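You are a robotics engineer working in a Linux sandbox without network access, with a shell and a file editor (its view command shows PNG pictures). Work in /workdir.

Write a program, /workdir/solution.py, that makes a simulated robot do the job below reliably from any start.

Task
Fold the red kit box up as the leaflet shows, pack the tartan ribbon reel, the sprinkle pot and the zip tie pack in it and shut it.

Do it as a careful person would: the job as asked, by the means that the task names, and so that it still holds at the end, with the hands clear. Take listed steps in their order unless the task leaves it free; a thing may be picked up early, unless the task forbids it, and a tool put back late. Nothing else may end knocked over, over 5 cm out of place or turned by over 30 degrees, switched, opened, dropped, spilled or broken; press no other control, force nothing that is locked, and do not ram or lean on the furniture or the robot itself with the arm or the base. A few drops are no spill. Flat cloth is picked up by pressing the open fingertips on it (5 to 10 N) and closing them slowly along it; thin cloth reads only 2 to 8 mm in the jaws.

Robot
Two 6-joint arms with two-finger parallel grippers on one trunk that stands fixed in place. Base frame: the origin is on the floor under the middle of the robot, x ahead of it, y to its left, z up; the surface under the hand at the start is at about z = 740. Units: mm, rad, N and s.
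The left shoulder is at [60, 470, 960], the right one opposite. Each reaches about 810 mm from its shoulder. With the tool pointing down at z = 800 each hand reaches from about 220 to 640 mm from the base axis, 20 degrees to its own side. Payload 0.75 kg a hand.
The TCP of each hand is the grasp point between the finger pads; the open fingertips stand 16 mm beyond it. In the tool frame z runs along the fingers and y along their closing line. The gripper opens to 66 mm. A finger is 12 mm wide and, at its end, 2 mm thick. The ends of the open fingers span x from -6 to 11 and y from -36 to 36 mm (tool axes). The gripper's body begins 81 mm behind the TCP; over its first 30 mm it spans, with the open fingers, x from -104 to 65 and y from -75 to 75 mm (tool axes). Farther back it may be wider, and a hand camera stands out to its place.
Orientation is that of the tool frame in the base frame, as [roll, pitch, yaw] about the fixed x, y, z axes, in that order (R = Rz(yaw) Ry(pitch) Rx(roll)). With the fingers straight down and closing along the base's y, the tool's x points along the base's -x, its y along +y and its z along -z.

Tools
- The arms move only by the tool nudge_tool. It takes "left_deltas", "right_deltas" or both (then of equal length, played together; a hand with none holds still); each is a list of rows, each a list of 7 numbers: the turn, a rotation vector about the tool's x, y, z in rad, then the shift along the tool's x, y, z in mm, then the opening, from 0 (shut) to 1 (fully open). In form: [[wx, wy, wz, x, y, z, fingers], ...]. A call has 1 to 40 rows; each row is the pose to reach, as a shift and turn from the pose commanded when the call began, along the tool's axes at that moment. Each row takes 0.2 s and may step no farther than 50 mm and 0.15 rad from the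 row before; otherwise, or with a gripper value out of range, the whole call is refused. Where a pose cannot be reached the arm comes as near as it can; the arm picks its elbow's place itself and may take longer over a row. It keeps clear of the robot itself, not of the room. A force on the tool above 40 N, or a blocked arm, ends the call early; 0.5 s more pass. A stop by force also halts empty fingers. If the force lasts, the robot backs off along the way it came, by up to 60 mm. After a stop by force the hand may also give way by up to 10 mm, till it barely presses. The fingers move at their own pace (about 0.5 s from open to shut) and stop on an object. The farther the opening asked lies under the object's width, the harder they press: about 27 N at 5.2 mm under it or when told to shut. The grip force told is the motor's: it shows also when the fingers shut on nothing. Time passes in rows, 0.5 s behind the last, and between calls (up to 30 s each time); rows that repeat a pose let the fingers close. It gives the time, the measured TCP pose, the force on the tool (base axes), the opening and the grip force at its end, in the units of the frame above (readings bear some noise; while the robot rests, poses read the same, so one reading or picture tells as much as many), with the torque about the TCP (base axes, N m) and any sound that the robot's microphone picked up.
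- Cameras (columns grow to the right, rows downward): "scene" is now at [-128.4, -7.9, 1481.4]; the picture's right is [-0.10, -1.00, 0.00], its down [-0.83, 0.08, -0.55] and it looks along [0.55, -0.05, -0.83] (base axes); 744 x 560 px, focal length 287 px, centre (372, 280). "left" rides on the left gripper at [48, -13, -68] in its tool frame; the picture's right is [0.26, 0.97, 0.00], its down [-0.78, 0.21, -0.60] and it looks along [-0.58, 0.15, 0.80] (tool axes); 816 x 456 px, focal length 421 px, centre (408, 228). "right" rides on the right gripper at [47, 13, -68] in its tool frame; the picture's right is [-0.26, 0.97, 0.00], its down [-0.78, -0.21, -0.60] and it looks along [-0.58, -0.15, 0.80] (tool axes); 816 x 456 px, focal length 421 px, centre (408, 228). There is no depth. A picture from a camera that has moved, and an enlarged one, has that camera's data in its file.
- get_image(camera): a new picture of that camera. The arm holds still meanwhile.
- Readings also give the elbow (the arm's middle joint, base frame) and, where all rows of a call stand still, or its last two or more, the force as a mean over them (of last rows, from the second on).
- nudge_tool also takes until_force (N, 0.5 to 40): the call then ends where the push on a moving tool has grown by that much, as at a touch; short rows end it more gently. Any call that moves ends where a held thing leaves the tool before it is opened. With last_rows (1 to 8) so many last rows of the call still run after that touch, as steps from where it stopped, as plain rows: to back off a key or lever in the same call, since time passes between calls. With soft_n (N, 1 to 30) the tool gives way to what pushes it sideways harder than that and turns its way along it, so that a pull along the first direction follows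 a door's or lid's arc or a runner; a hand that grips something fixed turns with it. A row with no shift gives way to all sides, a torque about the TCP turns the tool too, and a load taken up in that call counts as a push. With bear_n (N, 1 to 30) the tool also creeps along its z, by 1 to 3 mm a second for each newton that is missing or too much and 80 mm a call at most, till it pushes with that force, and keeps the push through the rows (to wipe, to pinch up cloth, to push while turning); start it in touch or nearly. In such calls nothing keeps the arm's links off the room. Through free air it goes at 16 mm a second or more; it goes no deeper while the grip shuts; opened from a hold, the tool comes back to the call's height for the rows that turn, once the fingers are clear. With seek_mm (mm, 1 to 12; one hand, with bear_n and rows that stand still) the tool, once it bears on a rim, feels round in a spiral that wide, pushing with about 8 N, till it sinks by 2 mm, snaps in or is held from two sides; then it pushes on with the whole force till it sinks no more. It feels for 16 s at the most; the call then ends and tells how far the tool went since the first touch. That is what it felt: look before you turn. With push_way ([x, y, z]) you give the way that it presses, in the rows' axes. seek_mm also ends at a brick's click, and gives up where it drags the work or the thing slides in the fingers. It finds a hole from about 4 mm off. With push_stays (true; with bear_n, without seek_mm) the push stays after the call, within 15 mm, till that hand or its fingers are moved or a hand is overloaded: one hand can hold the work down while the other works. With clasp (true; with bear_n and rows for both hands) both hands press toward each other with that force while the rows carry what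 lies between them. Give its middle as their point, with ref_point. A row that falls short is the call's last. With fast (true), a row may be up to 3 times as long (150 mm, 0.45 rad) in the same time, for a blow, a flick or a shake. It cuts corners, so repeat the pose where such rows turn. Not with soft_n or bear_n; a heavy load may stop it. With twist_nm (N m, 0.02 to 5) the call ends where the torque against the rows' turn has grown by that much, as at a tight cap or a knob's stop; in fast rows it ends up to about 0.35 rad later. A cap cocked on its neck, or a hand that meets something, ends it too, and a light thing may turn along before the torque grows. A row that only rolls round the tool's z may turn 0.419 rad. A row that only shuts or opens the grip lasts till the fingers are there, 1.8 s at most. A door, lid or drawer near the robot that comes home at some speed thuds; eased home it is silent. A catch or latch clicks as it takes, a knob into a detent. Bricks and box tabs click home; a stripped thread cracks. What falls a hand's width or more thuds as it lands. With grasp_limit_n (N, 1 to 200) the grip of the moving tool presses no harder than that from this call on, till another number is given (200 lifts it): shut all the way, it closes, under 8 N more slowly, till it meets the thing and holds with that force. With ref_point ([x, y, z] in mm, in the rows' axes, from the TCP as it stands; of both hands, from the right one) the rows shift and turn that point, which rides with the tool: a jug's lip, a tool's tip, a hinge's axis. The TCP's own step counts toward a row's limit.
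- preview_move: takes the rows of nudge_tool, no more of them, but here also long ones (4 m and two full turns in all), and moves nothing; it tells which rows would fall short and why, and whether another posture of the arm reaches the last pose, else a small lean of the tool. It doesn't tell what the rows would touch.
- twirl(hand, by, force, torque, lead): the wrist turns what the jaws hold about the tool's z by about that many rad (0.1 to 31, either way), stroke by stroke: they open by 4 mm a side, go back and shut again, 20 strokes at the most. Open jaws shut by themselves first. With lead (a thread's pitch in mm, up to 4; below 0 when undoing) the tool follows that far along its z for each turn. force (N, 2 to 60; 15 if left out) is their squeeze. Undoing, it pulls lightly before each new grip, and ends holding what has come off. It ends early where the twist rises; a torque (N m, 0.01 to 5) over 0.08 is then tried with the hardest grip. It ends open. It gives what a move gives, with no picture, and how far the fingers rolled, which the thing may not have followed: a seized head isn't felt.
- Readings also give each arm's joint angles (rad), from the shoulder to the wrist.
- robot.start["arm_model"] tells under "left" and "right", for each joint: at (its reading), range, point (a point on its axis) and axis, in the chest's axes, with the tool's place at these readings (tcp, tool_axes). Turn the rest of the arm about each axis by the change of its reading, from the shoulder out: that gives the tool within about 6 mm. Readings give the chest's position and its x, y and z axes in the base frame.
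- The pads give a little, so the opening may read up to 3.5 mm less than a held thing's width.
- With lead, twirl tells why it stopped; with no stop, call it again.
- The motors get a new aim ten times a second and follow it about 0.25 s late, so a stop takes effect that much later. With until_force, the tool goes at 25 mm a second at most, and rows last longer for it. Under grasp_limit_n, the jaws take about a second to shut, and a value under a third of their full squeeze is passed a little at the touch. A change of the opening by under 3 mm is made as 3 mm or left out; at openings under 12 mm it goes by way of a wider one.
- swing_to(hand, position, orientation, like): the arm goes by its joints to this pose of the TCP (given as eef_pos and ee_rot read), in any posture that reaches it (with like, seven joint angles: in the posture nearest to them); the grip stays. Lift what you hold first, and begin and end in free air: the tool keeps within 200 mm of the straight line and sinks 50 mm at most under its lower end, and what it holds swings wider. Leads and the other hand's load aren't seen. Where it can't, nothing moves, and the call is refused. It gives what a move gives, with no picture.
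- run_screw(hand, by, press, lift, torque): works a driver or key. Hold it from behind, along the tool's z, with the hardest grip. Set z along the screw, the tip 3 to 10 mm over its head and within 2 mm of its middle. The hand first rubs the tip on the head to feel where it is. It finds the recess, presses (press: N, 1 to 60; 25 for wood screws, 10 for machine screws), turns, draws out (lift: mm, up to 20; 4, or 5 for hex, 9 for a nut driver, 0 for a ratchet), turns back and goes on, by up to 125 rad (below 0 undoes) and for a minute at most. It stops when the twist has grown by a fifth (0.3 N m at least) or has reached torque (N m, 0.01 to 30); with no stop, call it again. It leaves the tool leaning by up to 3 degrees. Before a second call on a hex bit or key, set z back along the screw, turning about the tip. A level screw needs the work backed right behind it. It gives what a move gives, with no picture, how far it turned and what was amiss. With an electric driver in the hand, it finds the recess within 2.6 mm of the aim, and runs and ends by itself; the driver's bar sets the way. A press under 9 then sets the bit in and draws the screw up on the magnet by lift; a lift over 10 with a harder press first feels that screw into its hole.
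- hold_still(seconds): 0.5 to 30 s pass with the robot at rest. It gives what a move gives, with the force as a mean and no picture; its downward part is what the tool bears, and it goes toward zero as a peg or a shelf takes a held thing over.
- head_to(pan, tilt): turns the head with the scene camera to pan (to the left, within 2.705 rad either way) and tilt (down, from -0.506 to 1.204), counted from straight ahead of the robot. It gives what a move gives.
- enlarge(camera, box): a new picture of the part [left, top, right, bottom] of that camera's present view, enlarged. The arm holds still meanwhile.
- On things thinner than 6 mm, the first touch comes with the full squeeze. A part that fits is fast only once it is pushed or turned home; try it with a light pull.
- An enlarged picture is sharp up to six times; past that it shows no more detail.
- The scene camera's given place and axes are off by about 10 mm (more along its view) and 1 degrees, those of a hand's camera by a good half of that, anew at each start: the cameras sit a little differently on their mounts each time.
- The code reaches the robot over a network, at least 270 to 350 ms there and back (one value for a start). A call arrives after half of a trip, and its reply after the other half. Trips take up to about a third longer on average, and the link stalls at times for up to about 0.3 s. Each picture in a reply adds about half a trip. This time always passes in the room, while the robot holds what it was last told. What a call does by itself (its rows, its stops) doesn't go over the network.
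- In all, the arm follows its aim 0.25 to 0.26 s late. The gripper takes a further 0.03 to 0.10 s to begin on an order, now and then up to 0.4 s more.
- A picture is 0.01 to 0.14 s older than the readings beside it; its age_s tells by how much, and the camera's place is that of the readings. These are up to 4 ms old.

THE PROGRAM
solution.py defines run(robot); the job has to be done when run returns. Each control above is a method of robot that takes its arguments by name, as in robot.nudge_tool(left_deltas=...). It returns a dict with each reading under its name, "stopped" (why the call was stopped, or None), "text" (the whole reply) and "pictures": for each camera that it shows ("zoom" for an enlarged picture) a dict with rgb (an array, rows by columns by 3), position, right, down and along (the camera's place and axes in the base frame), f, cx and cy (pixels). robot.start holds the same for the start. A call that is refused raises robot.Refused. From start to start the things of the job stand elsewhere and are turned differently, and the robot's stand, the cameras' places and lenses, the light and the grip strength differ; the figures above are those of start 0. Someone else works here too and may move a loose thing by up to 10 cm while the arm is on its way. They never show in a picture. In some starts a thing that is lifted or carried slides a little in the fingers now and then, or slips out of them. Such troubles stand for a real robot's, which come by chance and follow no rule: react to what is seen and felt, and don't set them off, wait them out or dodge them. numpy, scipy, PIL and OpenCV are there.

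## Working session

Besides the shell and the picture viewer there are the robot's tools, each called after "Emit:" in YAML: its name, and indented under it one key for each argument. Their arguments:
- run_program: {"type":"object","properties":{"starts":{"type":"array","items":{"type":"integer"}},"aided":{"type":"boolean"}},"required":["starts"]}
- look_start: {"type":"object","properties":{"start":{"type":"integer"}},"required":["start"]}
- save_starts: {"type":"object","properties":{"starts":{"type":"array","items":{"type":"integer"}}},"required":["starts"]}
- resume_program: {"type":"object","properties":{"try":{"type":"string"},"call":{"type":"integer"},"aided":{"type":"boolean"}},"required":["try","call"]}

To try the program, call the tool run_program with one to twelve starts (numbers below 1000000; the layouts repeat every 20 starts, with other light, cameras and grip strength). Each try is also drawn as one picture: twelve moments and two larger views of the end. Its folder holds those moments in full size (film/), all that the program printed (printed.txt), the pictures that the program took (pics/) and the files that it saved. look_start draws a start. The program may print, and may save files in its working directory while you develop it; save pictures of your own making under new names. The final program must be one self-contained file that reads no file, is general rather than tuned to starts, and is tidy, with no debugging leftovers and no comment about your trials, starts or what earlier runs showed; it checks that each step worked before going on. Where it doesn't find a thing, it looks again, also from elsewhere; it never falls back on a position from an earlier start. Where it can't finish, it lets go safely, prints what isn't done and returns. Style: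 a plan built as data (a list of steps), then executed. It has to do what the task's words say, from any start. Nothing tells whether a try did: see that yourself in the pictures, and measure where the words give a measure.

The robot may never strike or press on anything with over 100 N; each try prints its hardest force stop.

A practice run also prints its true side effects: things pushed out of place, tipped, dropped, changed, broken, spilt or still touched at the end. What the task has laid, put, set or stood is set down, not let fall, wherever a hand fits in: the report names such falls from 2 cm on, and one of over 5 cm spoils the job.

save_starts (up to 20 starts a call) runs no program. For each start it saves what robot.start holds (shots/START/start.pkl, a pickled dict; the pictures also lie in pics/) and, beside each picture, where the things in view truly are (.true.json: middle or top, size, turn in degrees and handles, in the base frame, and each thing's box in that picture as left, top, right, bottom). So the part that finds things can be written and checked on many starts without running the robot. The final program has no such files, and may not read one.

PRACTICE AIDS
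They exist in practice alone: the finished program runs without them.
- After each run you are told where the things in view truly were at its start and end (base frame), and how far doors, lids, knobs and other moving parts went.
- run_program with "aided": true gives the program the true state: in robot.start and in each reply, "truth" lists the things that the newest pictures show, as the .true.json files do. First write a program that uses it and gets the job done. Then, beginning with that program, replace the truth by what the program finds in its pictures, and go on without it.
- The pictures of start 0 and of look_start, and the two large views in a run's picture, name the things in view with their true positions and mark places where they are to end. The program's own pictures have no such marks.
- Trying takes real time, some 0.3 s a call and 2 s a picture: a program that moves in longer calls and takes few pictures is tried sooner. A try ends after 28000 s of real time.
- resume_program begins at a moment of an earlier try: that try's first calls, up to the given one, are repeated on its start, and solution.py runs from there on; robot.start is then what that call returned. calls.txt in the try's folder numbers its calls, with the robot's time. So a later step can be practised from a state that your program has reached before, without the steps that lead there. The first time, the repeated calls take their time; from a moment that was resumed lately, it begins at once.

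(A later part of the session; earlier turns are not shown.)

```bash
cd /workdir && ls src && wc -l src/*.py && cat mk.sh && cat src/j_lid.py
```

```text
a_base.py
b_arm.py
c_box.py
d_sight.py
e_table.py
f_rig.py
g_plan.py
h_calib.py
i_walls.py
j_lid.py
k_items.py
z_run.py
   132 src/a_base.py
   119 src/b_arm.py
   113 src/c_box.py
   246 src/d_sight.py
    77 src/e_table.py
   212 src/f_rig.py
   413 src/g_plan.py
   197 src/h_calib.py
   337 src/i_walls.py
   227 src/j_lid.py
   177 src/k_items.py
    92 src/z_run.py
  2342 total
#!/bin/bash
# mk.sh final | mk.sh dev [STOP text] [state.pkl] [extra.py]
cd /workdir
python3 - "$@" <<'PY'
import sys,glob,base64
a=sys.argv[1:]+['']*4
s='\n\n'.join(open(f).read().rstrip('\n')+'\n' for f in sorted(glob.glob('src/[a-z]_*.py')))
if a[0]=='dev':
    s+="\nSTOP=%r\nSTATE=%r\n"%(a[1],[base64.b64encode(open(f,'rb').read()).decode() for f in a[2].split(',') if f])+open('dev/harness.py').read()+(open(a[3]).read() if a[3] else '')
open('solution.py','w').write(s)
PY
python3 -c "import solution" && wc -l solution.py
# ---------------------------------------------------------------------------- the lid

LID = BACK + WINGS
FRONT_SPOTS = list(product((0, 30), (-40, -60), [19]))
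LID_HOME = (380, -90)
AJAR = 72


def hinged(name, *angles):
    return place(name, dict(zip(BACK, angles)))


def flap_edge(job, x=0):
    return apply(place('flap', job.angles), (x, 389, 0))


def lift_keys(x, lean, flip):
    """Lifts the flat lid by the flap's edge, so that it stays a little off the table."""
    make, hinge = scooper(Y, lean, flip), np.array([x, 152.7, CARD / 2])
    farther = [make(hinge + 236 * arc(Y, angle), -push * arc(Y, angle), 10, rest=rest)
               for angle, push, rest in ((38, 6, 0), (44, 4, 5), (33, 3, 0), (23, 2, 0))]
    return [*crack_keys(make, hinge, Y, 236.3, 12), *farther,
            make(hinge + 260 * arc(Y, 18), step=9)]


def lift_lid(job):
    work = [Choice((lean / 4) ** 2 + (x / 60) ** 2, 'right', lift_keys(x, lean, flip), x)
            for x, lean, flip in product((0, -30, 30), (0, 4, -4), (1, -1))]
    planner = with_holder(job, work, LID, ['left'], FRONT_SPOTS,
                          lambda x, spot: askew(x - spot[0]))
    work, hold = arrange(job, LID_HOME, planner, ease=0.5)
    hold_down(job, hold)
    reach(job, 'right', work.keys)
    stroke(job, 'right', work.keys[1:], braced=True)


def raise_keys(edge, lean, flip):
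    """Gets under the flap's edge and pushes lid and back wall up, and past upright."""
    make = scooper(Y, lean, flip, 35)
    pointing = make(NOTHING).T[:3, 2]

    def at(angle, depth=45, step=11):
        F = hinged('flap', min(angle, 90), max(angle - 90, 0))
        way = pointing if angle < 55 else -F[:3, 1]
        return make(apply(F, (edge[0], 389, 0)) + depth * way, step=step)

    low = np.array([edge[0], edge[1], max(edge[2] - 25, -1)])
    first = np.degrees(np.arcsin(min(1, (edge[2] + 40) / 287)))
    keys = [make(low + (0, 22, 50)), make(low + 22 * Y, -2 * UP, rest=1),
            make(low - 18 * Y, -2 * UP)] + [at(angle) for angle in np.linspace(first, 120, 11)]
    keys += [keys[-1]._replace(rest=15)] + [at(a, step=16) for a in np.linspace(120, 45, 7)[1:]]
    return keys + [at(45, -25, 16)]


def raise_back(job):
    work = [Choice((lean / 15) ** 2 + (x / 60) ** 2, 'right',
                   raise_keys(flap_edge(job, x), lean, flip), None)
            for x, lean, flip in product((0, -30, 30), (0, 12, -12), (1, -1))]
    work_on_lid(job, work, ease=1.5)


def camera_up(lean, toward):
    R = leaning(lean, toward, 1)
    return R if R[2, 0] > 0 else leaning(lean, toward, -1)


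def hold_for_lid(job, work, ease=5):
    """Picks a stroke for the right hand and holds the box down for it with the left.

    An empty box is held on its base, a packed one on the top of its front wall.
    """
    def planner(B):
        helpers = (Room(job, B, FRONT).rank(on_top) if job.packed
                   else holds(job, B, ['left'], FRONT_SPOTS))
        return best_pair(Room(job, B, LID).rank(work), helpers)

    on_top = [Choice(abs(lean - 52) / 10 + abs(toward + 90) / 10, 'left',
                     press_keys(camera_up(lean, toward), (0, -98.5), 40, 15, 54.5), toward)
              for lean, toward in product((40, 46, 52), (-90, -80, -100))]
    best, hold = arrange(job, LID_HOME, planner, ease=ease)
    hold_down(job, hold)
    reach(job, 'right', best.keys)
    return best, hold


def work_on_lid(job, work, ease=5):
    stroke(job, 'right', hold_for_lid(job, work, ease)[0].keys[1:])


def pinch_keys(at, now, top, dwell):
    """Pinches a panel, bends it to top and lets go where it comes to rest.

    at(angle) gives the tool's pose for each angle of the panel's crease.
    """
    start, end = Key(at(now), 44, step=7), Key(at(0.63 * top - 7), 24, rest=2)
    keys = [drawn_back(start, 50), start, start._replace(gap=0, rest=3)]
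    keys += [Key(at(a), 0, step=9) for a in np.linspace(now, top, 11)[1:]]
    keys += [keys[-1]._replace(rest=dwell)]
    keys += [Key(at(a), 0, step=8) for a in np.linspace(top, 0.63 * top - 7, 5)[1:]]
    return keys + [end, drawn_back(end, 50)]


def fold_wing(job, side):
    """Pinches a wing at its end and rolls it in; the gripper pushes the flap back meanwhile."""
    name, s = f'{side} wing', SIGN[side]

    def at(flip, tilt, angle):
        way = (-s * tan(np.interp(angle, (40, 140), (10, tilt))), -1, 0)
        grip = key(frame(way, flip * UP), (s * 125, 310, CARD / 2), tip(), 0)
        return place(name, {**job.angles, name: angle}) @ grip.T

    work_on_lid(job, [
        Choice((38 - tilt) / 3, 'right',
               pinch_keys(partial(at, flip, tilt), job.angles[name], overbend(job, name), 70), None)
        for flip, tilt in product((1, -1), (38, 32, 26))])
    job.angles['flap'] = -25


def fold_flap(job):
    top = overbend(job, 'flap')

    def at(x, flip, back, angle):
        lid = job.angles['lid'] - np.interp(angle, (20, top), (0, back))
        grip = key(frame(-Y, flip * UP), (x, 366, CARD / 2), tip(), 0)
        return hinged('flap', job.angles['back wall'], lid, angle) @ grip.T

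    work_on_lid(job, [
        Choice(back / 15 + abs(x) / 40, 'right',
               pinch_keys(partial(at, x, flip, back), job.angles['flap'], top, 0), None)
        for x, flip, back in product((0, -30, 30), (1, -1), (0, 12, 25, 40, 55))])


def lid_key(R, wall, lid, along, force=0, step=9, off=0):
    F = hinged('lid', wall, lid)
    return key(R, apply(F, (0, 152.7 + along, -3 - off)), tip(), 0, force * F[:3, 2], step)


def lower_keys(job, R):
    """Pushes the lid from behind until it is ajar, and then down; the last four do that.

    A lid that has been shut before folds more readily than its wall, and its wings would
    land on the back ears; so it is pushed close to the wall.
    """
    at, now = partial(lid_key, R), np.array([job.angles[name] for name in BACK[:2]])
    if now[1] < 25:
        keys = [at(*now, 172, off=30), at(*now, 172, off=10)]
        keys += [at(*both, 172) for both in np.linspace(now, np.maximum(now, (68, 32)), 5)[1:]]
        keys += [at(76, 32, 120, 1), at(86, 32, 65, 2), at(90, 36, 60, 3, 5), at(90, 55, 60, 3, 3)]
    else:
        keys = [at(*now, 25, off=30), at(*now, 25, off=10)]
        keys += [at(*both, 25, 4, 4) for both in np.linspace(now, (90, now[1] + 5), 4)]
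    return keys + [at(90, lid, 60, force, step) for lid, force, step in (
        (63, 3, 3), (AJAR, 3, 3), (AJAR, 8, 2), (78, 9, 2), (86, 12, 2))]


def flap_keys(job, R):
    """Comes down in front of the flap, pushes it in over the inner wall and comes off it."""
    def at(angle, offset, push=NOTHING, step=9):
        edge = apply(hinged('flap', 90, AJAR, angle), (0, 389, 0))
        return key(R, edge + offset, tip(), 40, push, step)

    now = job.angles['flap']
    before = [at(now, (0, -22, -8)), at(now, (0, -6, -10))]
    before.insert(0, lifted(before[0], 78 - before[0].T[2, 3], 9))
    push = [at(angle, -8 * UP, 7 * Y, 4) for angle in np.linspace(now + 5, 85, 3)]
    push.append(key(R, (0, -87, 63), tip(), 40, 6 * Y, 4))
    return before, push, [key(R, (0, *point), tip(), 40) for point in ((-104, 66), (-110, 85))]


def look_ajar(job):
    """The lid's angle while the right hand holds it half shut."""
    unheld, job.angles = job.angles, {**job.angles, 'back wall': 90, 'lid': AJAR}
    try:
        job.look({'lid': (45, 88)})
        return job.angles['lid']
    finally:
        job.angles = unheld


def guide_flap(job, ajar, braced, before, push):
    """Sets the lid just high enough for the flap to pass the front wall, and pushes that in."""
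    rise = 0
    for _ in range(3):
        stroke(job, 'right', [ajar._replace(T=shifted(ajar.T, rise * UP), rest=1)])
        lid = look_ajar(job)
        if lid < 57:
            raise Stuck('the lid catches on something')
        if -3 < lid - AJAR < 1.5:
            break
        rise += np.clip(lid - AJAR, -3, 6)
    stroke(job, 'left', before[1:])
    strokes(job, {'left': push, 'right': [braced._replace(T=shifted(braced.T, rise * UP))]})
    box = job.box
    if look_ajar(job) > 82 or count_steps(box, job.box, 13, 0.09) > 1:
        raise Stuck('the flap stays outside')


def shut_lid(job):
    """The right hand brings the lid down while the left guides the flap in behind the front."""
    pusher, guide = hold_for_lid(job, [
        Choice(abs(lean - 48) / 10 + abs(toward - 90) / 30, 'right',
               lower_keys(job, camera_up(lean, toward)), None)
        for lean, toward in product((40, 48, 55), (90, 70, 50))])
    R, held = camera_up(30, guide.tag), present(job, 'left')
    before, push, out = flap_keys(job, R)
    stroke(job, 'right', pusher.keys[1:-4])
    stroke(job, 'left', [lifted(held, 0), lifted(held, 6), before[0]])
    guide_flap(job, *pusher.keys[-4:-2], before, push)
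    stroke(job, 'right', pusher.keys[-2:])
    press = press_keys(R, (0, -78), 40, 20, 54.5)
    stroke(job, 'left', [*out, lifted(press[0], 10), *press[1:]])
    job.angles.update(zip(BACK, (90, 92, 86)))
    let_go(job, 'right', 'left')
    park(job, *SIGN)
    job.wait(3)


def look_at_lid(job):
    """The lid has either stayed down, or sprung back together with its wall."""
    measure(job, {'lid': (55, 98), 'back wall': (78, 95), 'flap': (0, 95)},
            {'lid': (0, 66), 'back wall': (15, 74), 'flap': (0, 95)})
    if job.angles['back wall'] < 74:
        job.look(dict.fromkeys(WINGS, (50, 110)))


def lid_is_shut(job):
    return job.angles['lid'] > 85 and job.angles['back wall'] > 84 and job.angles['flap'] > 45
```

```bash
cd /workdir && diff dev/keep/src_107/j_lid.py src/j_lid.py
```

```text
5a6
> AJAR = 72
19,20c20,23
<     return crack_keys(make, hinge, Y, 236.3, 12) + [
<         make(hinge + 236 * arc(Y, 23), -2 * arc(Y, 30), 9), make(hinge + 260 * arc(Y, 18), step=9)]
---
>     farther = [make(hinge + 236 * arc(Y, angle), -push * arc(Y, angle), 10, rest=rest)
>                for angle, push, rest in ((38, 6, 0), (44, 4, 5), (33, 3, 0), (23, 2, 0))]
>     return [*crack_keys(make, hinge, Y, 236.3, 12), *farther,
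>             make(hinge + 260 * arc(Y, 18), step=9)]
129a133,137
> def lid_key(R, wall, lid, along, force=0, step=9, off=0):
>     F = hinged('lid', wall, lid)
>     return key(R, apply(F, (0, 152.7 + along, -3 - off)), tip(), 0, force * F[:3, 2], step)
> 
> 
131,142c139,153
<     """Pushes the lid from behind until it is ajar, and then down; the last three do that."""
<     def at(wall, lid, along, force=0, step=9, off=0):
<         F = hinged('lid', wall, lid)
<         return key(R, apply(F, (0, 152.7 + along, -3 - off)), tip(), 0, force * F[:3, 2], step)
< 
<     now = np.array([job.angles[name] for name in BACK[:2]])
<     keys = [at(*now, 172, off=30), at(*now, 172, off=10)]
<     keys += [at(*angles, 172) for angles in np.linspace(now, np.maximum(now, (68, 32)), 5)[1:]]
<     keys += [at(76, max(32, now[1]), 120, 1), at(86, max(32, now[1]), 65, 2)]
<     keys += [at(90, max(lid, now[1]), 60, 3, step) for lid, step in ((36, 5), (45, 3), (55, 3),
<                                                                      (63, 3), (72, 3))]
<     return keys + [at(90, lid, 60, force, 2) for lid, force in ((72, 8), (78, 9), (86, 12))]
---
>     """Pushes the lid from behind until it is ajar, and then down; the last four do that.
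> 
>     A lid that has been shut before folds more readily than its wall, and its wings would
>     land on the back ears; so it is pushed close to the wall.
>     """
>     at, now = partial(lid_key, R), np.array([job.angles[name] for name in BACK[:2]])
>     if now[1] < 25:
>         keys = [at(*now, 172, off=30), at(*now, 172, off=10)]
>         keys += [at(*both, 172) for both in np.linspace(now, np.maximum(now, (68, 32)), 5)[1:]]
>         keys += [at(76, 32, 120, 1), at(86, 32, 65, 2), at(90, 36, 60, 3, 5), at(90, 55, 60, 3, 3)]
>     else:
>         keys = [at(*now, 25, off=30), at(*now, 25, off=10)]
>         keys += [at(*both, 25, 4, 4) for both in np.linspace(now, (90, now[1] + 5), 4)]
>     return keys + [at(90, lid, 60, force, step) for lid, force, step in (
>         (63, 3, 3), (AJAR, 3, 3), (AJAR, 8, 2), (78, 9, 2), (86, 12, 2))]
148c159,160
<         return key(R, apply(hinged('flap', 90, 72, angle), (0, 389, 0)) + offset, tip(), 40, push, step)
---
>         edge = apply(hinged('flap', 90, AJAR, angle), (0, 389, 0))
>         return key(R, edge + offset, tip(), 40, push, step)
157a170,197
> def look_ajar(job):
>     """The lid's angle while the right hand holds it half shut."""
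>     unheld, job.angles = job.angles, {**job.angles, 'back wall': 90, 'lid': AJAR}
>     try:
>         job.look({'lid': (45, 88)})
>         return job.angles['lid']
>     finally:
>         job.angles = unheld
> 
> 
> def guide_flap(job, ajar, braced, before, push):
>     """Sets the lid just high enough for the flap to pass the front wall, and pushes that in."""
>     rise = 0
>     for _ in range(3):
>         stroke(job, 'right', [ajar._replace(T=shifted(ajar.T, rise * UP), rest=1)])
>         lid = look_ajar(job)
>         if lid < 57:
>             raise Stuck('the lid catches on something')
>         if -3 < lid - AJAR < 1.5:
>             break
>         rise += np.clip(lid - AJAR, -3, 6)
>     stroke(job, 'left', before[1:])
>     strokes(job, {'left': push, 'right': [braced._replace(T=shifted(braced.T, rise * UP))]})
>     box = job.box
>     if look_ajar(job) > 82 or count_steps(box, job.box, 13, 0.09) > 1:
>         raise Stuck('the flap stays outside')
> 
> 
168,175c208
<     stroke(job, 'right', pusher.keys[-4:-3])
<     unheld, job.angles = job.angles, {**job.angles, 'back wall': 90, 'lid': 72}
<     job.look({'lid': (45, 84)})
<     ajar, job.angles = job.angles['lid'] > 57, unheld
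<     if not ajar:
<         raise Stuck('the lid catches on something')
<     stroke(job, 'left', before[1:])
<     strokes(job, {'left': push, 'right': pusher.keys[-3:-2]})
---
>     guide_flap(job, *pusher.keys[-4:-2], before, push)
```

```bash
cd /workdir && cat src/z_run.py src/a_base.py src/b_arm.py
```

```text
# ---------------------------------------------------------------------------- the plan
# A step says what it is to do, how, how to look at what came of it, when it is done, and
# which earlier steps a failed try may undo.

Step = namedtuple('Step', 'text act look done undoes', defaults=((),))
TRIES = 5


def creases(guesses):
    return partial(measure, guesses=guesses)


def folding(name, act, low, high, least, others={}):
    """A crease is done at its least angle, or a degree under that for each try made."""
    return Step(f'fold the {name}', act, creases({name: (low, high), **others}),
                lambda job: job.angles[name] >= least - job.attempt)


def packing(name):
    return Step(f'pack the {name}', partial(pack, name=name), partial(find_item, name=name),
                lambda job: name in job.packed)


def make_plan(job):
    """The steps in the leaflet's order; first comes the side for which the blank lies better."""
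    sides = ('right', 'left') if job.box[0, 3] > 385 else ('left', 'right')
    standing = {'lid': (-15, 50), 'back wall': (10, 55)}
    lid_folds = [*(folding(f'{side} wing', partial(fold_wing, side=side), 0, 110, 92,
                           {**standing, 'flap': (-40, 60)}) for side in ('right', 'left')),
                 folding('flap', fold_flap, -40, 85, 35, standing)]
    return [
        *(folding(f'{side} side', partial(fold_side, side=side), 0, 112, 92,
                  dict.fromkeys(family(f'{side} side')[1:], (-70, 10))) for side in sides),
        *(folding(f'{side} {end} ear', partial(fold_ear, side=side, end=end), -60, 110, 79,
                  {f'{side} side': (70, 104)}) for side in sides[::-1] for end in ('back', 'front')),
        Step('raise the front wall', raise_front,
             creases({'front wall': (0, 45), 'wall top': (0, 24)}), front_is_up),
        Step('tuck the inner wall in', tuck_front, look_at_roll, roll_is_down),
        Step('lift the lid off the table', lift_lid, creases({'lid': (0, 18), 'back wall': (0, 12)}),
             lambda job: flap_edge(job)[2] > 8),
        Step('raise the back wall', raise_back, creases({'back wall': (0, 50), 'lid': (0, 40)}),
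             lambda job: job.angles['back wall'] + job.angles['lid'] > 35),
        *lid_folds,
        *map(packing, ITEMS),
        Step('shut the lid', shut_lid, look_at_lid, lid_is_shut, lid_folds)]


PREPARATION = [Step('find the blank', calibrate, lambda job: None, lambda job: job.calibrated)]


def attempt(job, step):
    """Makes one try at a step and looks at what came of it; says whether that could be seen."""
    try:
        try:
            step.act(job)
        except Moved:
            let_go(job, *SIGN)
        except Stuck as trouble:
            print(f'Trying to {step.text}: {trouble}.')
            back_off(job)
        step.look(job)
        return True
    except Stuck as trouble:
        print(f'After trying to {step.text}: {trouble}.')
        return False


def execute(job, steps):
    """Carries the steps out in their order; gives those that are left undone."""
    for k, step in enumerate(steps):
        seen, tries, job.attempt = True, 0, 0
        while not (seen and step.done(job)):
            if tries == TRIES:
                return steps[k:]
            if tries:
                execute(job, step.undoes)
            job.attempt = tries
            seen = attempt(job, step)
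            job.attempt = tries = tries + 1
    return []


def run(robot):
    job = Job(robot)
    undone = execute(job, PREPARATION) or execute(job, make_plan(job))
    if undone:
        try:
            back_off(job)
        except Stuck as trouble:
            print(f'Parking the hands: {trouble}.')
        print('Not done: ' + '; '.join(step.text for step in undone)
              + ('.' if job.calibrated else '; and so all of the job.'))
"""Folds the red kit box as its leaflet shows, packs the three trims in it and shuts it.

The box is followed in the scene camera as a jointed model, and the flat blank serves as
the target on which cameras and arms are calibrated. One hand holds the box down while
the other folds. Card springs back, so each crease is bent past its angle and then looked
at again. PLAN, at the end of the file, lists the steps.

Lengths are in mm and forces in N; creases and leans are in degrees, joints in rad.
"""
import re
from collections import namedtuple
from functools import partial
from itertools import product

import cv2
import numpy as np
from scipy.optimize import least_squares
from scipy.spatial.transform import Rotation

TABLE = 740.0
X, Y, UP = np.eye(3)
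NOTHING = np.zeros(3)
DOWN = np.diag([-1.0, 1.0, -1.0])


class Stuck(Exception):
    """A step cannot go on the way it was planned."""


# ---------------------------------------------------------------------------- geometry

def sin(degrees):
    return np.sin(np.radians(degrees))


def cos(degrees):
    return np.cos(np.radians(degrees))


def tan(degrees):
    return np.tan(np.radians(degrees))


def norm(v):
    return np.linalg.norm(v, axis=-1)


def unit(v):
    v = np.asarray(v, float)
    return v / (norm(v)[..., None] + 1e-12)


def cross(a, b):
    return np.array([a[1] * b[2] - a[2] * b[1], a[2] * b[0] - a[0] * b[2],
                     a[0] * b[1] - a[1] * b[0]])


def spin(axis, angle):
    """Rotation about a unit axis by an angle in rad."""
    x, y, z = axis
    K = np.array([[0, -z, y], [z, 0, -x], [-y, x, 0]])
    return np.eye(3) + np.sin(angle) * K + (1 - np.cos(angle)) * K @ K


def turn(axis, degrees):
    return spin(axis, np.radians(degrees))


def rotvec(R):
    return Rotation.from_matrix(R).as_rotvec()


def frame(z, y):
    """Orientation with the given z axis and a y axis as near as can be to the given one."""
    z = unit(z)
    y = unit(y - z * (z @ y))
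    return np.array([cross(y, z), y, z]).T


def pose(R, p):
    T = np.eye(4)
    T[:3, :3], T[:3, 3] = R, p
    return T


def on_table(x, y, yaw):
    return pose(turn(UP, yaw), (x, y, TABLE))


def heading(T):
    return np.degrees(np.arctan2(T[1, 0], T[0, 0]))


def twist(x):
    """Pose from a rotation vector and a shift."""
    return pose(spin(unit(x[:3]), norm(x[:3])), x[3:6])


def inv(T):
    return pose(T[:3, :3].T, -T[:3, :3].T @ T[:3, 3])


def apply(T, points):
    return np.asarray(points, float) @ T[:3, :3].T + T[:3, 3]


def shifted(T, by):
    return pose(T[:3, :3], T[:3, 3] + by)


def between(A, B, t):
    step = twist(np.r_[rotvec(A[:3, :3].T @ B[:3, :3]) * t, NOTHING])
    return shifted(A @ step, (B[:3, 3] - A[:3, 3]) * t)


def count_steps(A, B, length, angle):
    """How many steps of at most this length and angle (rad) lead from pose A to pose B."""
    need = max(norm(B[:3, 3] - A[:3, 3]) / length, norm(rotvec(A[:3, :3].T @ B[:3, :3])) / angle)
    return max(1, int(np.ceil(need - 1e-6)))


def line(A, B, length, angle):
    n = count_steps(A, B, length, angle)
    return [between(A, B, k / n) for k in range(1, n + 1)]


def block_distance(points, low, high):
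    """Signed distance of points from an axis-aligned block."""
    d = np.maximum(np.asarray(low) - points, points - np.asarray(high))
    return norm(np.maximum(d, 0)) + np.minimum(d.max(-1), 0)


# ---------------------------------------------------------------------------- the arms

SIGN = {'left': -1.0, 'right': 1.0}
OTHER = {'left': 'right', 'right': 'left'}
SHOULDER = {hand: np.array([60, -470 * s, 960.0]) for hand, s in SIGN.items()}
JOINT_LOW = np.array([-3.054, -1.815, 0.035, -3.054, -1.832, -3.054])
JOINT_HIGH = np.array([3.054, 1.221, 3.106, 3.054, 2.199, 3.054])
FLANGE = np.array([[0, 0, 1.0], [0, 1, 0], [-1, 0, 0]])
UPPER_ARM, CRANK, FOREARM, HAND = np.hypot(60, 300), np.arctan2(60, 300), 300.0, 200.0
FULL_GAP = 66.0
TIP_Z, TIP_X = 15.6, (-2.84, 7.06)

# How the soft joints fall short: sag per N m of weight, friction band, stiffness in N m/rad.
SAG = np.array([0, 2.85, 1.5, 9, 5, 0]) * 1e-3
BAND = np.array([3, 12.5, 8, 3, 5, 3.3]) * 1e-3
BAND_PER_LOAD = np.array([0, 1, 0, 0, 0, 0]) * 1e-3
STIFFNESS = np.array([150, 265, 227, 100, 150, 30.0])


def linkage(hand, q):
    """The tool's pose, and a point on each joint's axis and that axis."""
    s, shoulder = SIGN[hand], SHOULDER[hand]
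    R0 = spin(UP, s * q[0])
    elbow = shoulder + R0 @ spin(Y, q[1]) @ (60, 0, 300)
    R2 = R0 @ spin(Y, q[1] + q[2] - np.pi / 2)
    wrist = elbow + FOREARM * R2[:, 0]
    R3 = R2 @ spin(X, s * q[3])
    R5 = R3 @ spin(Y, q[4]) @ spin(X, s * q[5])
    points = np.array([shoulder, shoulder, elbow, wrist, wrist, wrist])
    axes = np.array([s * UP, R0[:, 1], R0[:, 1], s * R2[:, 0], R3[:, 1], s * R5[:, 0]])
    return pose(R5 @ FLANGE, wrist + HAND * R5[:, 0]), points, axes


def fk(hand, q):
    return linkage(hand, q)[0]


def ik(hand, T, near=None):
    """Joint angles (elbow up) for a tool pose, or None where it is out of reach."""
    s, d = SIGN[hand], T[:3, 3] - HAND * T[:3, 2] - SHOULDER[hand]
    out, far = np.hypot(d[0], d[1]), norm(d)
    if far > UPPER_ARM + FOREARM - 1:
        return None
    spread = np.clip((UPPER_ARM ** 2 + far ** 2 - FOREARM ** 2) / (2 * UPPER_ARM * far), -1, 1)
    upper = np.pi / 2 - np.arctan2(d[2], out) - np.arccos(spread)
    fore = np.arctan2(UPPER_ARM * np.cos(upper) - d[2], out - UPPER_ARM * np.sin(upper))
    swing = np.arctan2(d[1], d[0])
    M = (spin(UP, swing) @ spin(Y, fore)).T @ T[:3, :3] @ FLANGE.T
    rolls = s * np.arctan2((M[1, 0], M[0, 1]), (-M[2, 0], M[0, 2]))
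    q = np.array([s * swing, upper - CRANK, fore - upper + CRANK + np.pi / 2,
                  rolls[0], np.arccos(np.clip(M[0, 0], -1, 1)), rolls[1]])
    if near is None:
        return q
    flipped = q * (1, 1, 1, 1, -1, 1) - np.pi * np.sign(q) * (0, 0, 0, 1, 0, 1)
    return min(q, flipped, key=lambda option: np.abs(option - near).sum())


def margin(q):
    """How far a posture keeps from the joints' limits."""
    return -1 if q is None else min((q - JOINT_LOW).min(), (JOINT_HIGH - q).min())


def tip(gap=0, side=0):
    """A fingertip (side 1 or -1), or the point between the two, in the tool frame."""
    return np.array([np.mean(TIP_X), side * gap / 2, TIP_Z])


def jacobian(hand, q):
    T, points, axes = linkage(hand, q)
    return np.r_[np.cross(axes, apply(T, tip()) - points).T / 1000, axes.T]


def weight_torques(hand, q):
    T, points, axes = linkage(hand, q)
    torques = np.zeros(6)
    for kg, middle, joints in ((0.9, points[2], 2), (0.55, points[3], 4),
                               (0.9, apply(T, (-8, 0, -110)), 6)):
        levers = (np.cross(UP, middle - points) * axes).sum(1)
        torques[:joints] += 9.81e-3 * kg * levers[:joints]
    return torques


def hand_outline(hand):
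    """Points on the hand's surface in the tool frame, and how each moves as the jaws open."""
    fingers = [(x, side * y, TIP_Z - d, side / 2) for d in (0, 10, 22, 36, 50, 66, 86)
               for side in (1, -1) for x in (TIP_X[0] - .365 * min(d, 70), TIP_X[1] + .194 * d)
               for y in (.1 * d, 1.75 + .46 * min(d, 62))]
    rail = product((-25, 25), np.linspace(-75, 75, 7), (-76, -102), [0])
    camera = [(x, 13 * SIGN[hand] + y, z, 0) for x, z in ((38, -62), (65, -82), (60, -110))
              for y in (-22, 22)]
    motor = product((-104, -65), (-30, 30), (-90, -135), [0])
    return np.array([*fingers, *rail, *camera, *motor], float)


HAND_OUTLINE = {hand: hand_outline(hand) for hand in SIGN}


def hand_points(hand, gap):
    """The hand's outline at an opening; the first 24 points lie near the fingertips."""
    return HAND_OUTLINE[hand][:, :3] + HAND_OUTLINE[hand][:, 3:] * gap * Y


def arm_spheres(hand, q, gap):
    """Spheres (x, y, z, radius) that stand in for the hand and the forearm."""
    T, points, _ = linkage(hand, q)
    spheres = [(0, side * (gap / 2 + y), z, r) for side in (1, -1)
               for y, z, r in ((2, 8, 8), (7, -12, 14), (13, -35, 21), (17, -60, 27))]
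    spheres += [(0, y, -88, 28) for y in (-55, -28, 0, 28, 55)]
    spheres += [(48, 13 * SIGN[hand], -84, 30), (-48, 0, -112, 32), (-80, 0, -112, 32),
                (0, 0, -125, 42), (0, 0, -165, 42), (0, 0, -205, 48)]
    spheres = np.array(spheres, float)
    forearm = points[3] + np.outer((.15, .35, .55, .75, 1), points[2] - points[3])
    return np.r_[np.c_[apply(T, spheres[:, :3]), spheres[:, 3]], np.c_[forearm, [45] * 5]]


def sphere_gap(A, B):
    return (norm(A[:, None, :3] - B[None, :, :3]) - A[:, None, 3] - B[None, :, 3]).min()
```

```bash
cd /workdir && cat src/f_rig.py src/c_box.py
```

```text
# ---------------------------------------------------------------------------- the robot at work

RESET = 'the commanded pose is now the measured one'


class Moved(Stuck):
    """The box is not where the step expected it."""


def read_pose(reply, hand):
    R = Rotation.from_euler('xyz', reply[f'{hand}_ee_rot']).as_matrix()
    return pose(R, reply[f'{hand}_eef_pos'])


class Arm:
    """What an arm is aiming at, and what is known of its errors."""

    def __init__(self, hand, start):
        self.hand, self.command = hand, read_pose(start, hand)
        self.q, self.gap, self.push = ik(hand, self.command), FULL_GAP, NOTHING
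        self.way, self.trim, self.offsets = np.zeros((3, 6))
        self.tool, self.adrift = np.eye(4), False
        self.mount = self.told_mount = inv(self.command) @ camera_pose(start['pictures'][hand])

    def goal(self):
        return fk(self.hand, self.q + self.offsets) @ self.tool

    def solve(self, T):
        """The joint readings at which the tool is truly at T."""
        q = ik(self.hand, T @ inv(self.tool))
        if margin(q) < 0.03:
            raise Stuck(f'the {self.hand} hand does not reach')
        return q - self.offsets

    def aim(self, q, push):
        """The pose to command so that the soft joints come to q while the hand pushes."""
        self.way = np.clip(self.way + (q - self.q) / 0.0015, -1, 1)
        self.q, self.push = q, push
        load = weight_torques(self.hand, q)
        friction = self.way * (BAND + BAND_PER_LOAD * np.abs(load))
        spring = jacobian(self.hand, q)[:3].T @ push / STIFFNESS
        return fk(self.hand, q + self.trim - SAG * load + friction + spring)

    def rebase(self, q):
        """After a stop the robot holds the arm where it is; the command for that is a guess."""
        self.command = fk(self.hand, q - 0.85 * SAG * weight_torques(self.hand, q))
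        self.adrift = True

    def spheres(self):
        return arm_spheres(self.hand, self.q + self.offsets, self.gap)


class Job:
    """The robot, and all that is known of the box and the things around it."""

    def __init__(self, robot):
        self.robot, self.reply = robot, robot.start
        self.arms = {hand: Arm(hand, robot.start) for hand in SIGN}
        self.scene, self.scene_mount = View(robot.start['pictures']['scene']), np.eye(4)
        self.box, self.angles = None, dict(FLAT)
        self.calibrated = self.levelled = False
        self.things, self.items, self.packed = {'platform': PLATFORM}, {}, {}
        self.clicks = self.stops = self.attempt = 0

    def call(self, name, **arguments):
        try:
            reply = getattr(self.robot, name)(**arguments)
        except self.robot.Refused as refusal:
            raise Stuck(f'{name} was refused: {refusal}')
        self.clicks += sum(text.count('click') for text in re.findall('heard.*', reply['text']))
        if 't' in reply:
            self.reply = reply
        stops = max([self.stops, *map(int, re.findall(r'stops so far: (\d+)', reply['text']))])
        if stops > self.stops or RESET in reply['text']:
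            for hand, arm in self.arms.items():
                arm.rebase(self.joints(hand))
        if stops > self.stops:
            self.stops = stops
            self.halt(SIGN, 'a hand was blocked')
        return reply

    def halt(self, hands, why):
        for hand in hands:
            self.arms[hand].q, self.arms[hand].push = self.joints(hand), NOTHING
        raise Stuck(why)

    def reading(self, hand, name):
        return self.reply[f'{hand}_{name}']

    def joints(self, hand):
        coarse = np.delete(self.reading(hand, 'joint angles'), 2)
        fine = ik(hand, read_pose(self.reply, hand), coarse)
        return coarse if fine is None else fine

    def where(self, hand):
        """Where the tool truly is."""
        arm = self.arms[hand]
        return fk(hand, self.joints(hand) + arm.offsets) @ arm.tool

    def wait(self, seconds):
        self.call('hold_still', seconds=float(seconds))

    def swing(self, hand, T):
        """Moves through free air to an absolute pose, from which all later rows count."""
        arm = self.arms[hand]
        command = arm.aim(arm.solve(T), NOTHING)
        self.call('swing_to', hand=hand, position=command[:3, 3].tolist(),
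                  orientation=Rotation.from_matrix(command[:3, :3]).as_euler('xyz').tolist(),
                  like=np.insert(arm.q, 2, 0).tolist())
        arm.command, arm.adrift = command, False

    def play(self, paths, carrying=False, **options):
        """Takes hands along equally long paths of (true pose, opening, push)."""
        rows = []
        for points in zip(*paths.values()):
            moves = [(self.arms[h], self.arms[h].q, self.arms[h].solve(T), gap, push)
                     for h, (T, gap, push) in zip(paths, points)]
            parts = int(max(np.abs(new - old).max() for _, old, new, *_ in moves) / 0.125) + 1
            for t in np.arange(1, parts + 1) / parts:
                rows.append({arm.hand: (arm.aim(old + (new - old) * t, push), gap)
                             for arm, old, new, gap, push in moves})
            for arm, *_, gap, _ in moves:
                arm.gap = gap
        holding = {hand: (arm.command, arm.gap) for hand, arm in self.arms.items()
                   if hand not in paths and arm.push.any()}
        for _ in range(6):
            rows = self.send(rows, options)
            if rows is None:
                return
            if carrying or 'left the tool' not in self.reply['text']:
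                break
            if holding:
                self.send([holding] * 2, {})
        self.halt(paths, f'a move ended early ({self.reply["stopped"] or "out of reach"})')

    def send(self, rows, options):
        """Sends rows of commanded poses in calls of allowed size; gives those left after a stop."""
        while rows:
            last, sent = {hand: self.arms[hand].command for hand in rows[0]}, []
            deltas = {f'{hand}_deltas': [] for hand in last}
            while rows and len(sent) < 40:
                n = max(count_steps(last[h], T, 48, 0.145) for h, (T, _) in rows[0].items())
                sent.append(rows.pop(0) if n == 1 else
                            {h: (between(last[h], T, 1 / n), gap) for h, (T, gap) in rows[0].items()})
                for hand, (T, gap) in sent[-1].items():
                    D, last[hand] = inv(self.arms[hand].command) @ T, T
                    row = np.r_[rotvec(D[:3, :3]), D[:3, 3], np.clip(gap / FULL_GAP, 0, 1)]
                    deltas[f'{hand}_deltas'].append(row.tolist())
            reply = self.call('nudge_tool', **deltas, **options)
            if RESET not in reply['text']:
                for hand in last:
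                    self.arms[hand].command = last[hand]
            if reply['stopped'] or 'out of reach' in reply['text']:
                row = re.search(r'in row (\d+)', reply['text'])
                return sent[int(row.group(1)) - 1 if row else 0:] + rows
        return None

    def overview(self):
        self.scene = View(self.call('get_image', camera='scene')['pictures']['scene'])
        self.scene.camera = self.scene.camera @ self.scene_mount
        return self.scene

    def zoom(self, points, border):
        """An enlarged view from the scene camera that takes in the points."""
        pixels, size = self.scene.project(self.scene.camera, points), self.scene.size
        low, high = pixels.min(0) - border, pixels.max(0) + border
        half = np.clip(((high - low) / size).max(), 1 / 6, 1) * size / 2
        middle = np.clip((low + high) / 2, half, size - half)
        box = np.round(np.r_[middle - half, middle + half]).astype(int).tolist()
        view = View(self.call('enlarge', camera='scene', box=box)['pictures']['zoom'])
        view.camera = view.camera @ self.scene_mount
        return view

    def hand_view(self, hand):
        view = View(self.call('get_image', camera=hand)['pictures'][hand], black=66)
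        view.camera = self.where(hand) @ self.arms[hand].mount
        return view

    def look(self, guesses={}, *rivals):
        """Finds the box and the guessed creases anew; gives the creases that could be seen.

        Rivals are other guesses at the same creases; whichever fits best counts.
        """
        def fitted(B, border):
            view = self.zoom(np.concatenate([box_points(B, state) for state in states]), border)
            fits = [follow(view, inv(B) @ view.camera, self.angles, option) for option in options]
            return max(fits, key=lambda fit: fit.score), view

        options = (guesses, *rivals)
        states = [{**self.angles, **{name: span[k] for name, span in option.items()}}
                  for option in options for k in (0, 1)] + [self.angles]
        fit, view = fitted(self.box, 8)
        if fit.share < 0.7:
            yaws = heading(self.box) + np.arange(-48, 49, 4)
            spots = search(self.overview(), self.angles, self.box[:2, 3], yaws)[:2]
            fit, view = max((fit, view), *(fitted(B, 12) for B in spots),
                            key=lambda pair: pair[0].share)
            if fit.share < 0.55:
                raise Stuck('the box is not to be seen')
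        B = view.camera @ inv(fit.camera)
        self.box = on_table(B[0, 3], B[1, 3], heading(B))
        self.angles.update({name: fit.angles[name] for name in guesses if name in fit.seen})
        return fit.seen

    def check_box(self):
        """Follows a small shift of the box; a large one calls for a new plan."""
        before = self.box
        self.look()
        if count_steps(before, self.box, 14, 0.09) > 1:
            raise Moved('the box has moved')


# ---------------------------------------------------------------------------- the box
# The box frame has its origin under the middle of the base, y toward the lid and x toward
# the right side. Panels are given as they lie in the flat blank; 0 degrees is flat.

CARD = 3.0
Panel = namedtuple('Panel', 'parent hinge way outline')


def box_panels():
    def across(parent, y, way, half):
        return Panel(parent, (0, y, CARD / 2), way * Y, half + [(-a, b) for a, b in half[::-1]])

    panels = {
        'base': across(None, 0, 0, [(96.4, -101.7), (96.4, 101.7)]),
        'front wall': across('base', -101.7, -1, [(97.5, -152.6), (97.5, -101.7)]),
        'wall top': across('front wall', -152.6, -1, [(93, -159.5), (93, -152.6)]),
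        'inner wall': across('wall top', -159.5, -1, [
            (35, -207.5), (37, -210.5), (69, -210.5), (71, -207.5), (90.3, -207.5), (93, -159.5)]),
        'back wall': across('base', 101.7, 1, [(96, 101.7), (96, 152.7)]),
        'lid': across('back wall', 152.7, 1, [(92, 152.7), (92, 346)]),
        'flap': across('lid', 346, 1, [(86.5, 346), (75.5, 389)])}
    for side, s in (('right', 1), ('left', -1)):
        for name, parent, hinge, way, outline in (
                ('side', 'base', (96.4, 0), s * X,
                 [(96.4, -98.3), (146.6, -98.3), (146.6, 98.3), (96.4, 98.3)]),
                ('front ear', f'{side} side', (121, -98.3), -Y,
                 [(99.4, -157.3), (134.5, -157.3), (144.3, -138), (144.3, -98.3), (99.4, -98.3)]),
                ('back ear', f'{side} side', (121, 98.3), Y,
                 [(99.4, 98.3), (144.5, 98.3), (144.5, 137), (135, 156.3), (99.4, 156.3)]),
                ('wing', 'lid', (92, 250), s * X,
                 [(92, 158.5), (100, 160), (109, 166), (117.5, 176), (126, 189.5), (134.5, 206),
                  (134.5, 322.5), (92, 338.5)])):
            panels[f'{side} {name}'] = Panel(parent, (s * hinge[0], hinge[1], CARD / 2), way,
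                                             [(s * x, y) for x, y in outline][::s])
    return panels


PANELS = box_panels()
NAMES = list(PANELS)
HINGES = NAMES[1:]
FLAT = dict.fromkeys(HINGES, 0.0)
CORNERS = {name: np.c_[p.outline, np.zeros(len(p.outline))] for name, p in PANELS.items()}
ROLL = ('front wall', 'wall top', 'inner wall')
BACK = ('back wall', 'lid', 'flap')
WINGS = ('right wing', 'left wing')


def carries(hinge, name):
    """Whether a panel moves with a hinge."""
    return name == hinge or name is not None and carries(hinge, PANELS[name].parent)


def family(hinge):
    return [name for name in NAMES if carries(hinge, name)]


CARRIED = np.array([[carries(hinge, name) for hinge in HINGES] for name in NAMES])


def place(name, angles):
    """Pose of a panel in the box frame; creases that are not given lie flat."""
    return np.eye(4) if name == 'base' else place(PANELS[name].parent, angles) @ bend(name, angles)


def bend(name, angles):
    panel = PANELS[name]
    R = turn(cross(panel.way, UP), angles.get(name, 0))
    return pose(R, panel.hinge - R @ panel.hinge)


def places(angles):
    """Poses of all panels, in the order of NAMES."""
    found = {'base': np.eye(4)}
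    for name in HINGES:
        found[name] = found[PANELS[name].parent] @ bend(name, angles)
    return np.array(list(found.values()))


def rim_samples(spacing):
    """Points along every outline: panel, point, direction, and whether the edge is a cut."""
    rows = []
    for k, name in enumerate(NAMES):
        creases = [p for n, p in PANELS.items() if name in (n, p.parent) and p.parent]
        for a, b in zip(CORNERS[name], np.roll(CORNERS[name], -1, 0)):
            cut = not any(abs((a - p.hinge) @ p.way) + abs((b - p.hinge) @ p.way) < 1
                          for p in creases)
            n = int(norm(b - a) / spacing + .3)
            rows += [(k, a + (b - a) * (i + .5) / n, unit(b - a), cut) for i in range(n)]
    return [np.array(column) for column in zip(*rows)]


def hull_planes():
    """For each panel, lines (a, b, c) that all have a x + b y + c < 0 inside it."""
    planes = np.tile([0, 0, -1.0], (len(NAMES), 8, 1))
    for k, name in enumerate(NAMES):
        hull = cv2.convexHull(np.float32(PANELS[name].outline))[:, 0]
        out = unit((np.roll(hull, -1, 0) - hull)[:, ::-1] * (1, -1))
        planes[k, :len(hull)] = np.c_[out, -(out * hull).sum(1)]
    return planes


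HULLS = hull_planes()


OUTLINE = rim_samples(18.0)


def box_points(B, angles):
    """Points along all edges of the box when it stands at B."""
    F = (B @ places(angles))[OUTLINE[0]]
    return np.einsum('nij,nj->ni', F[:, :3, :3], OUTLINE[1]) + F[:, :3, 3]
```

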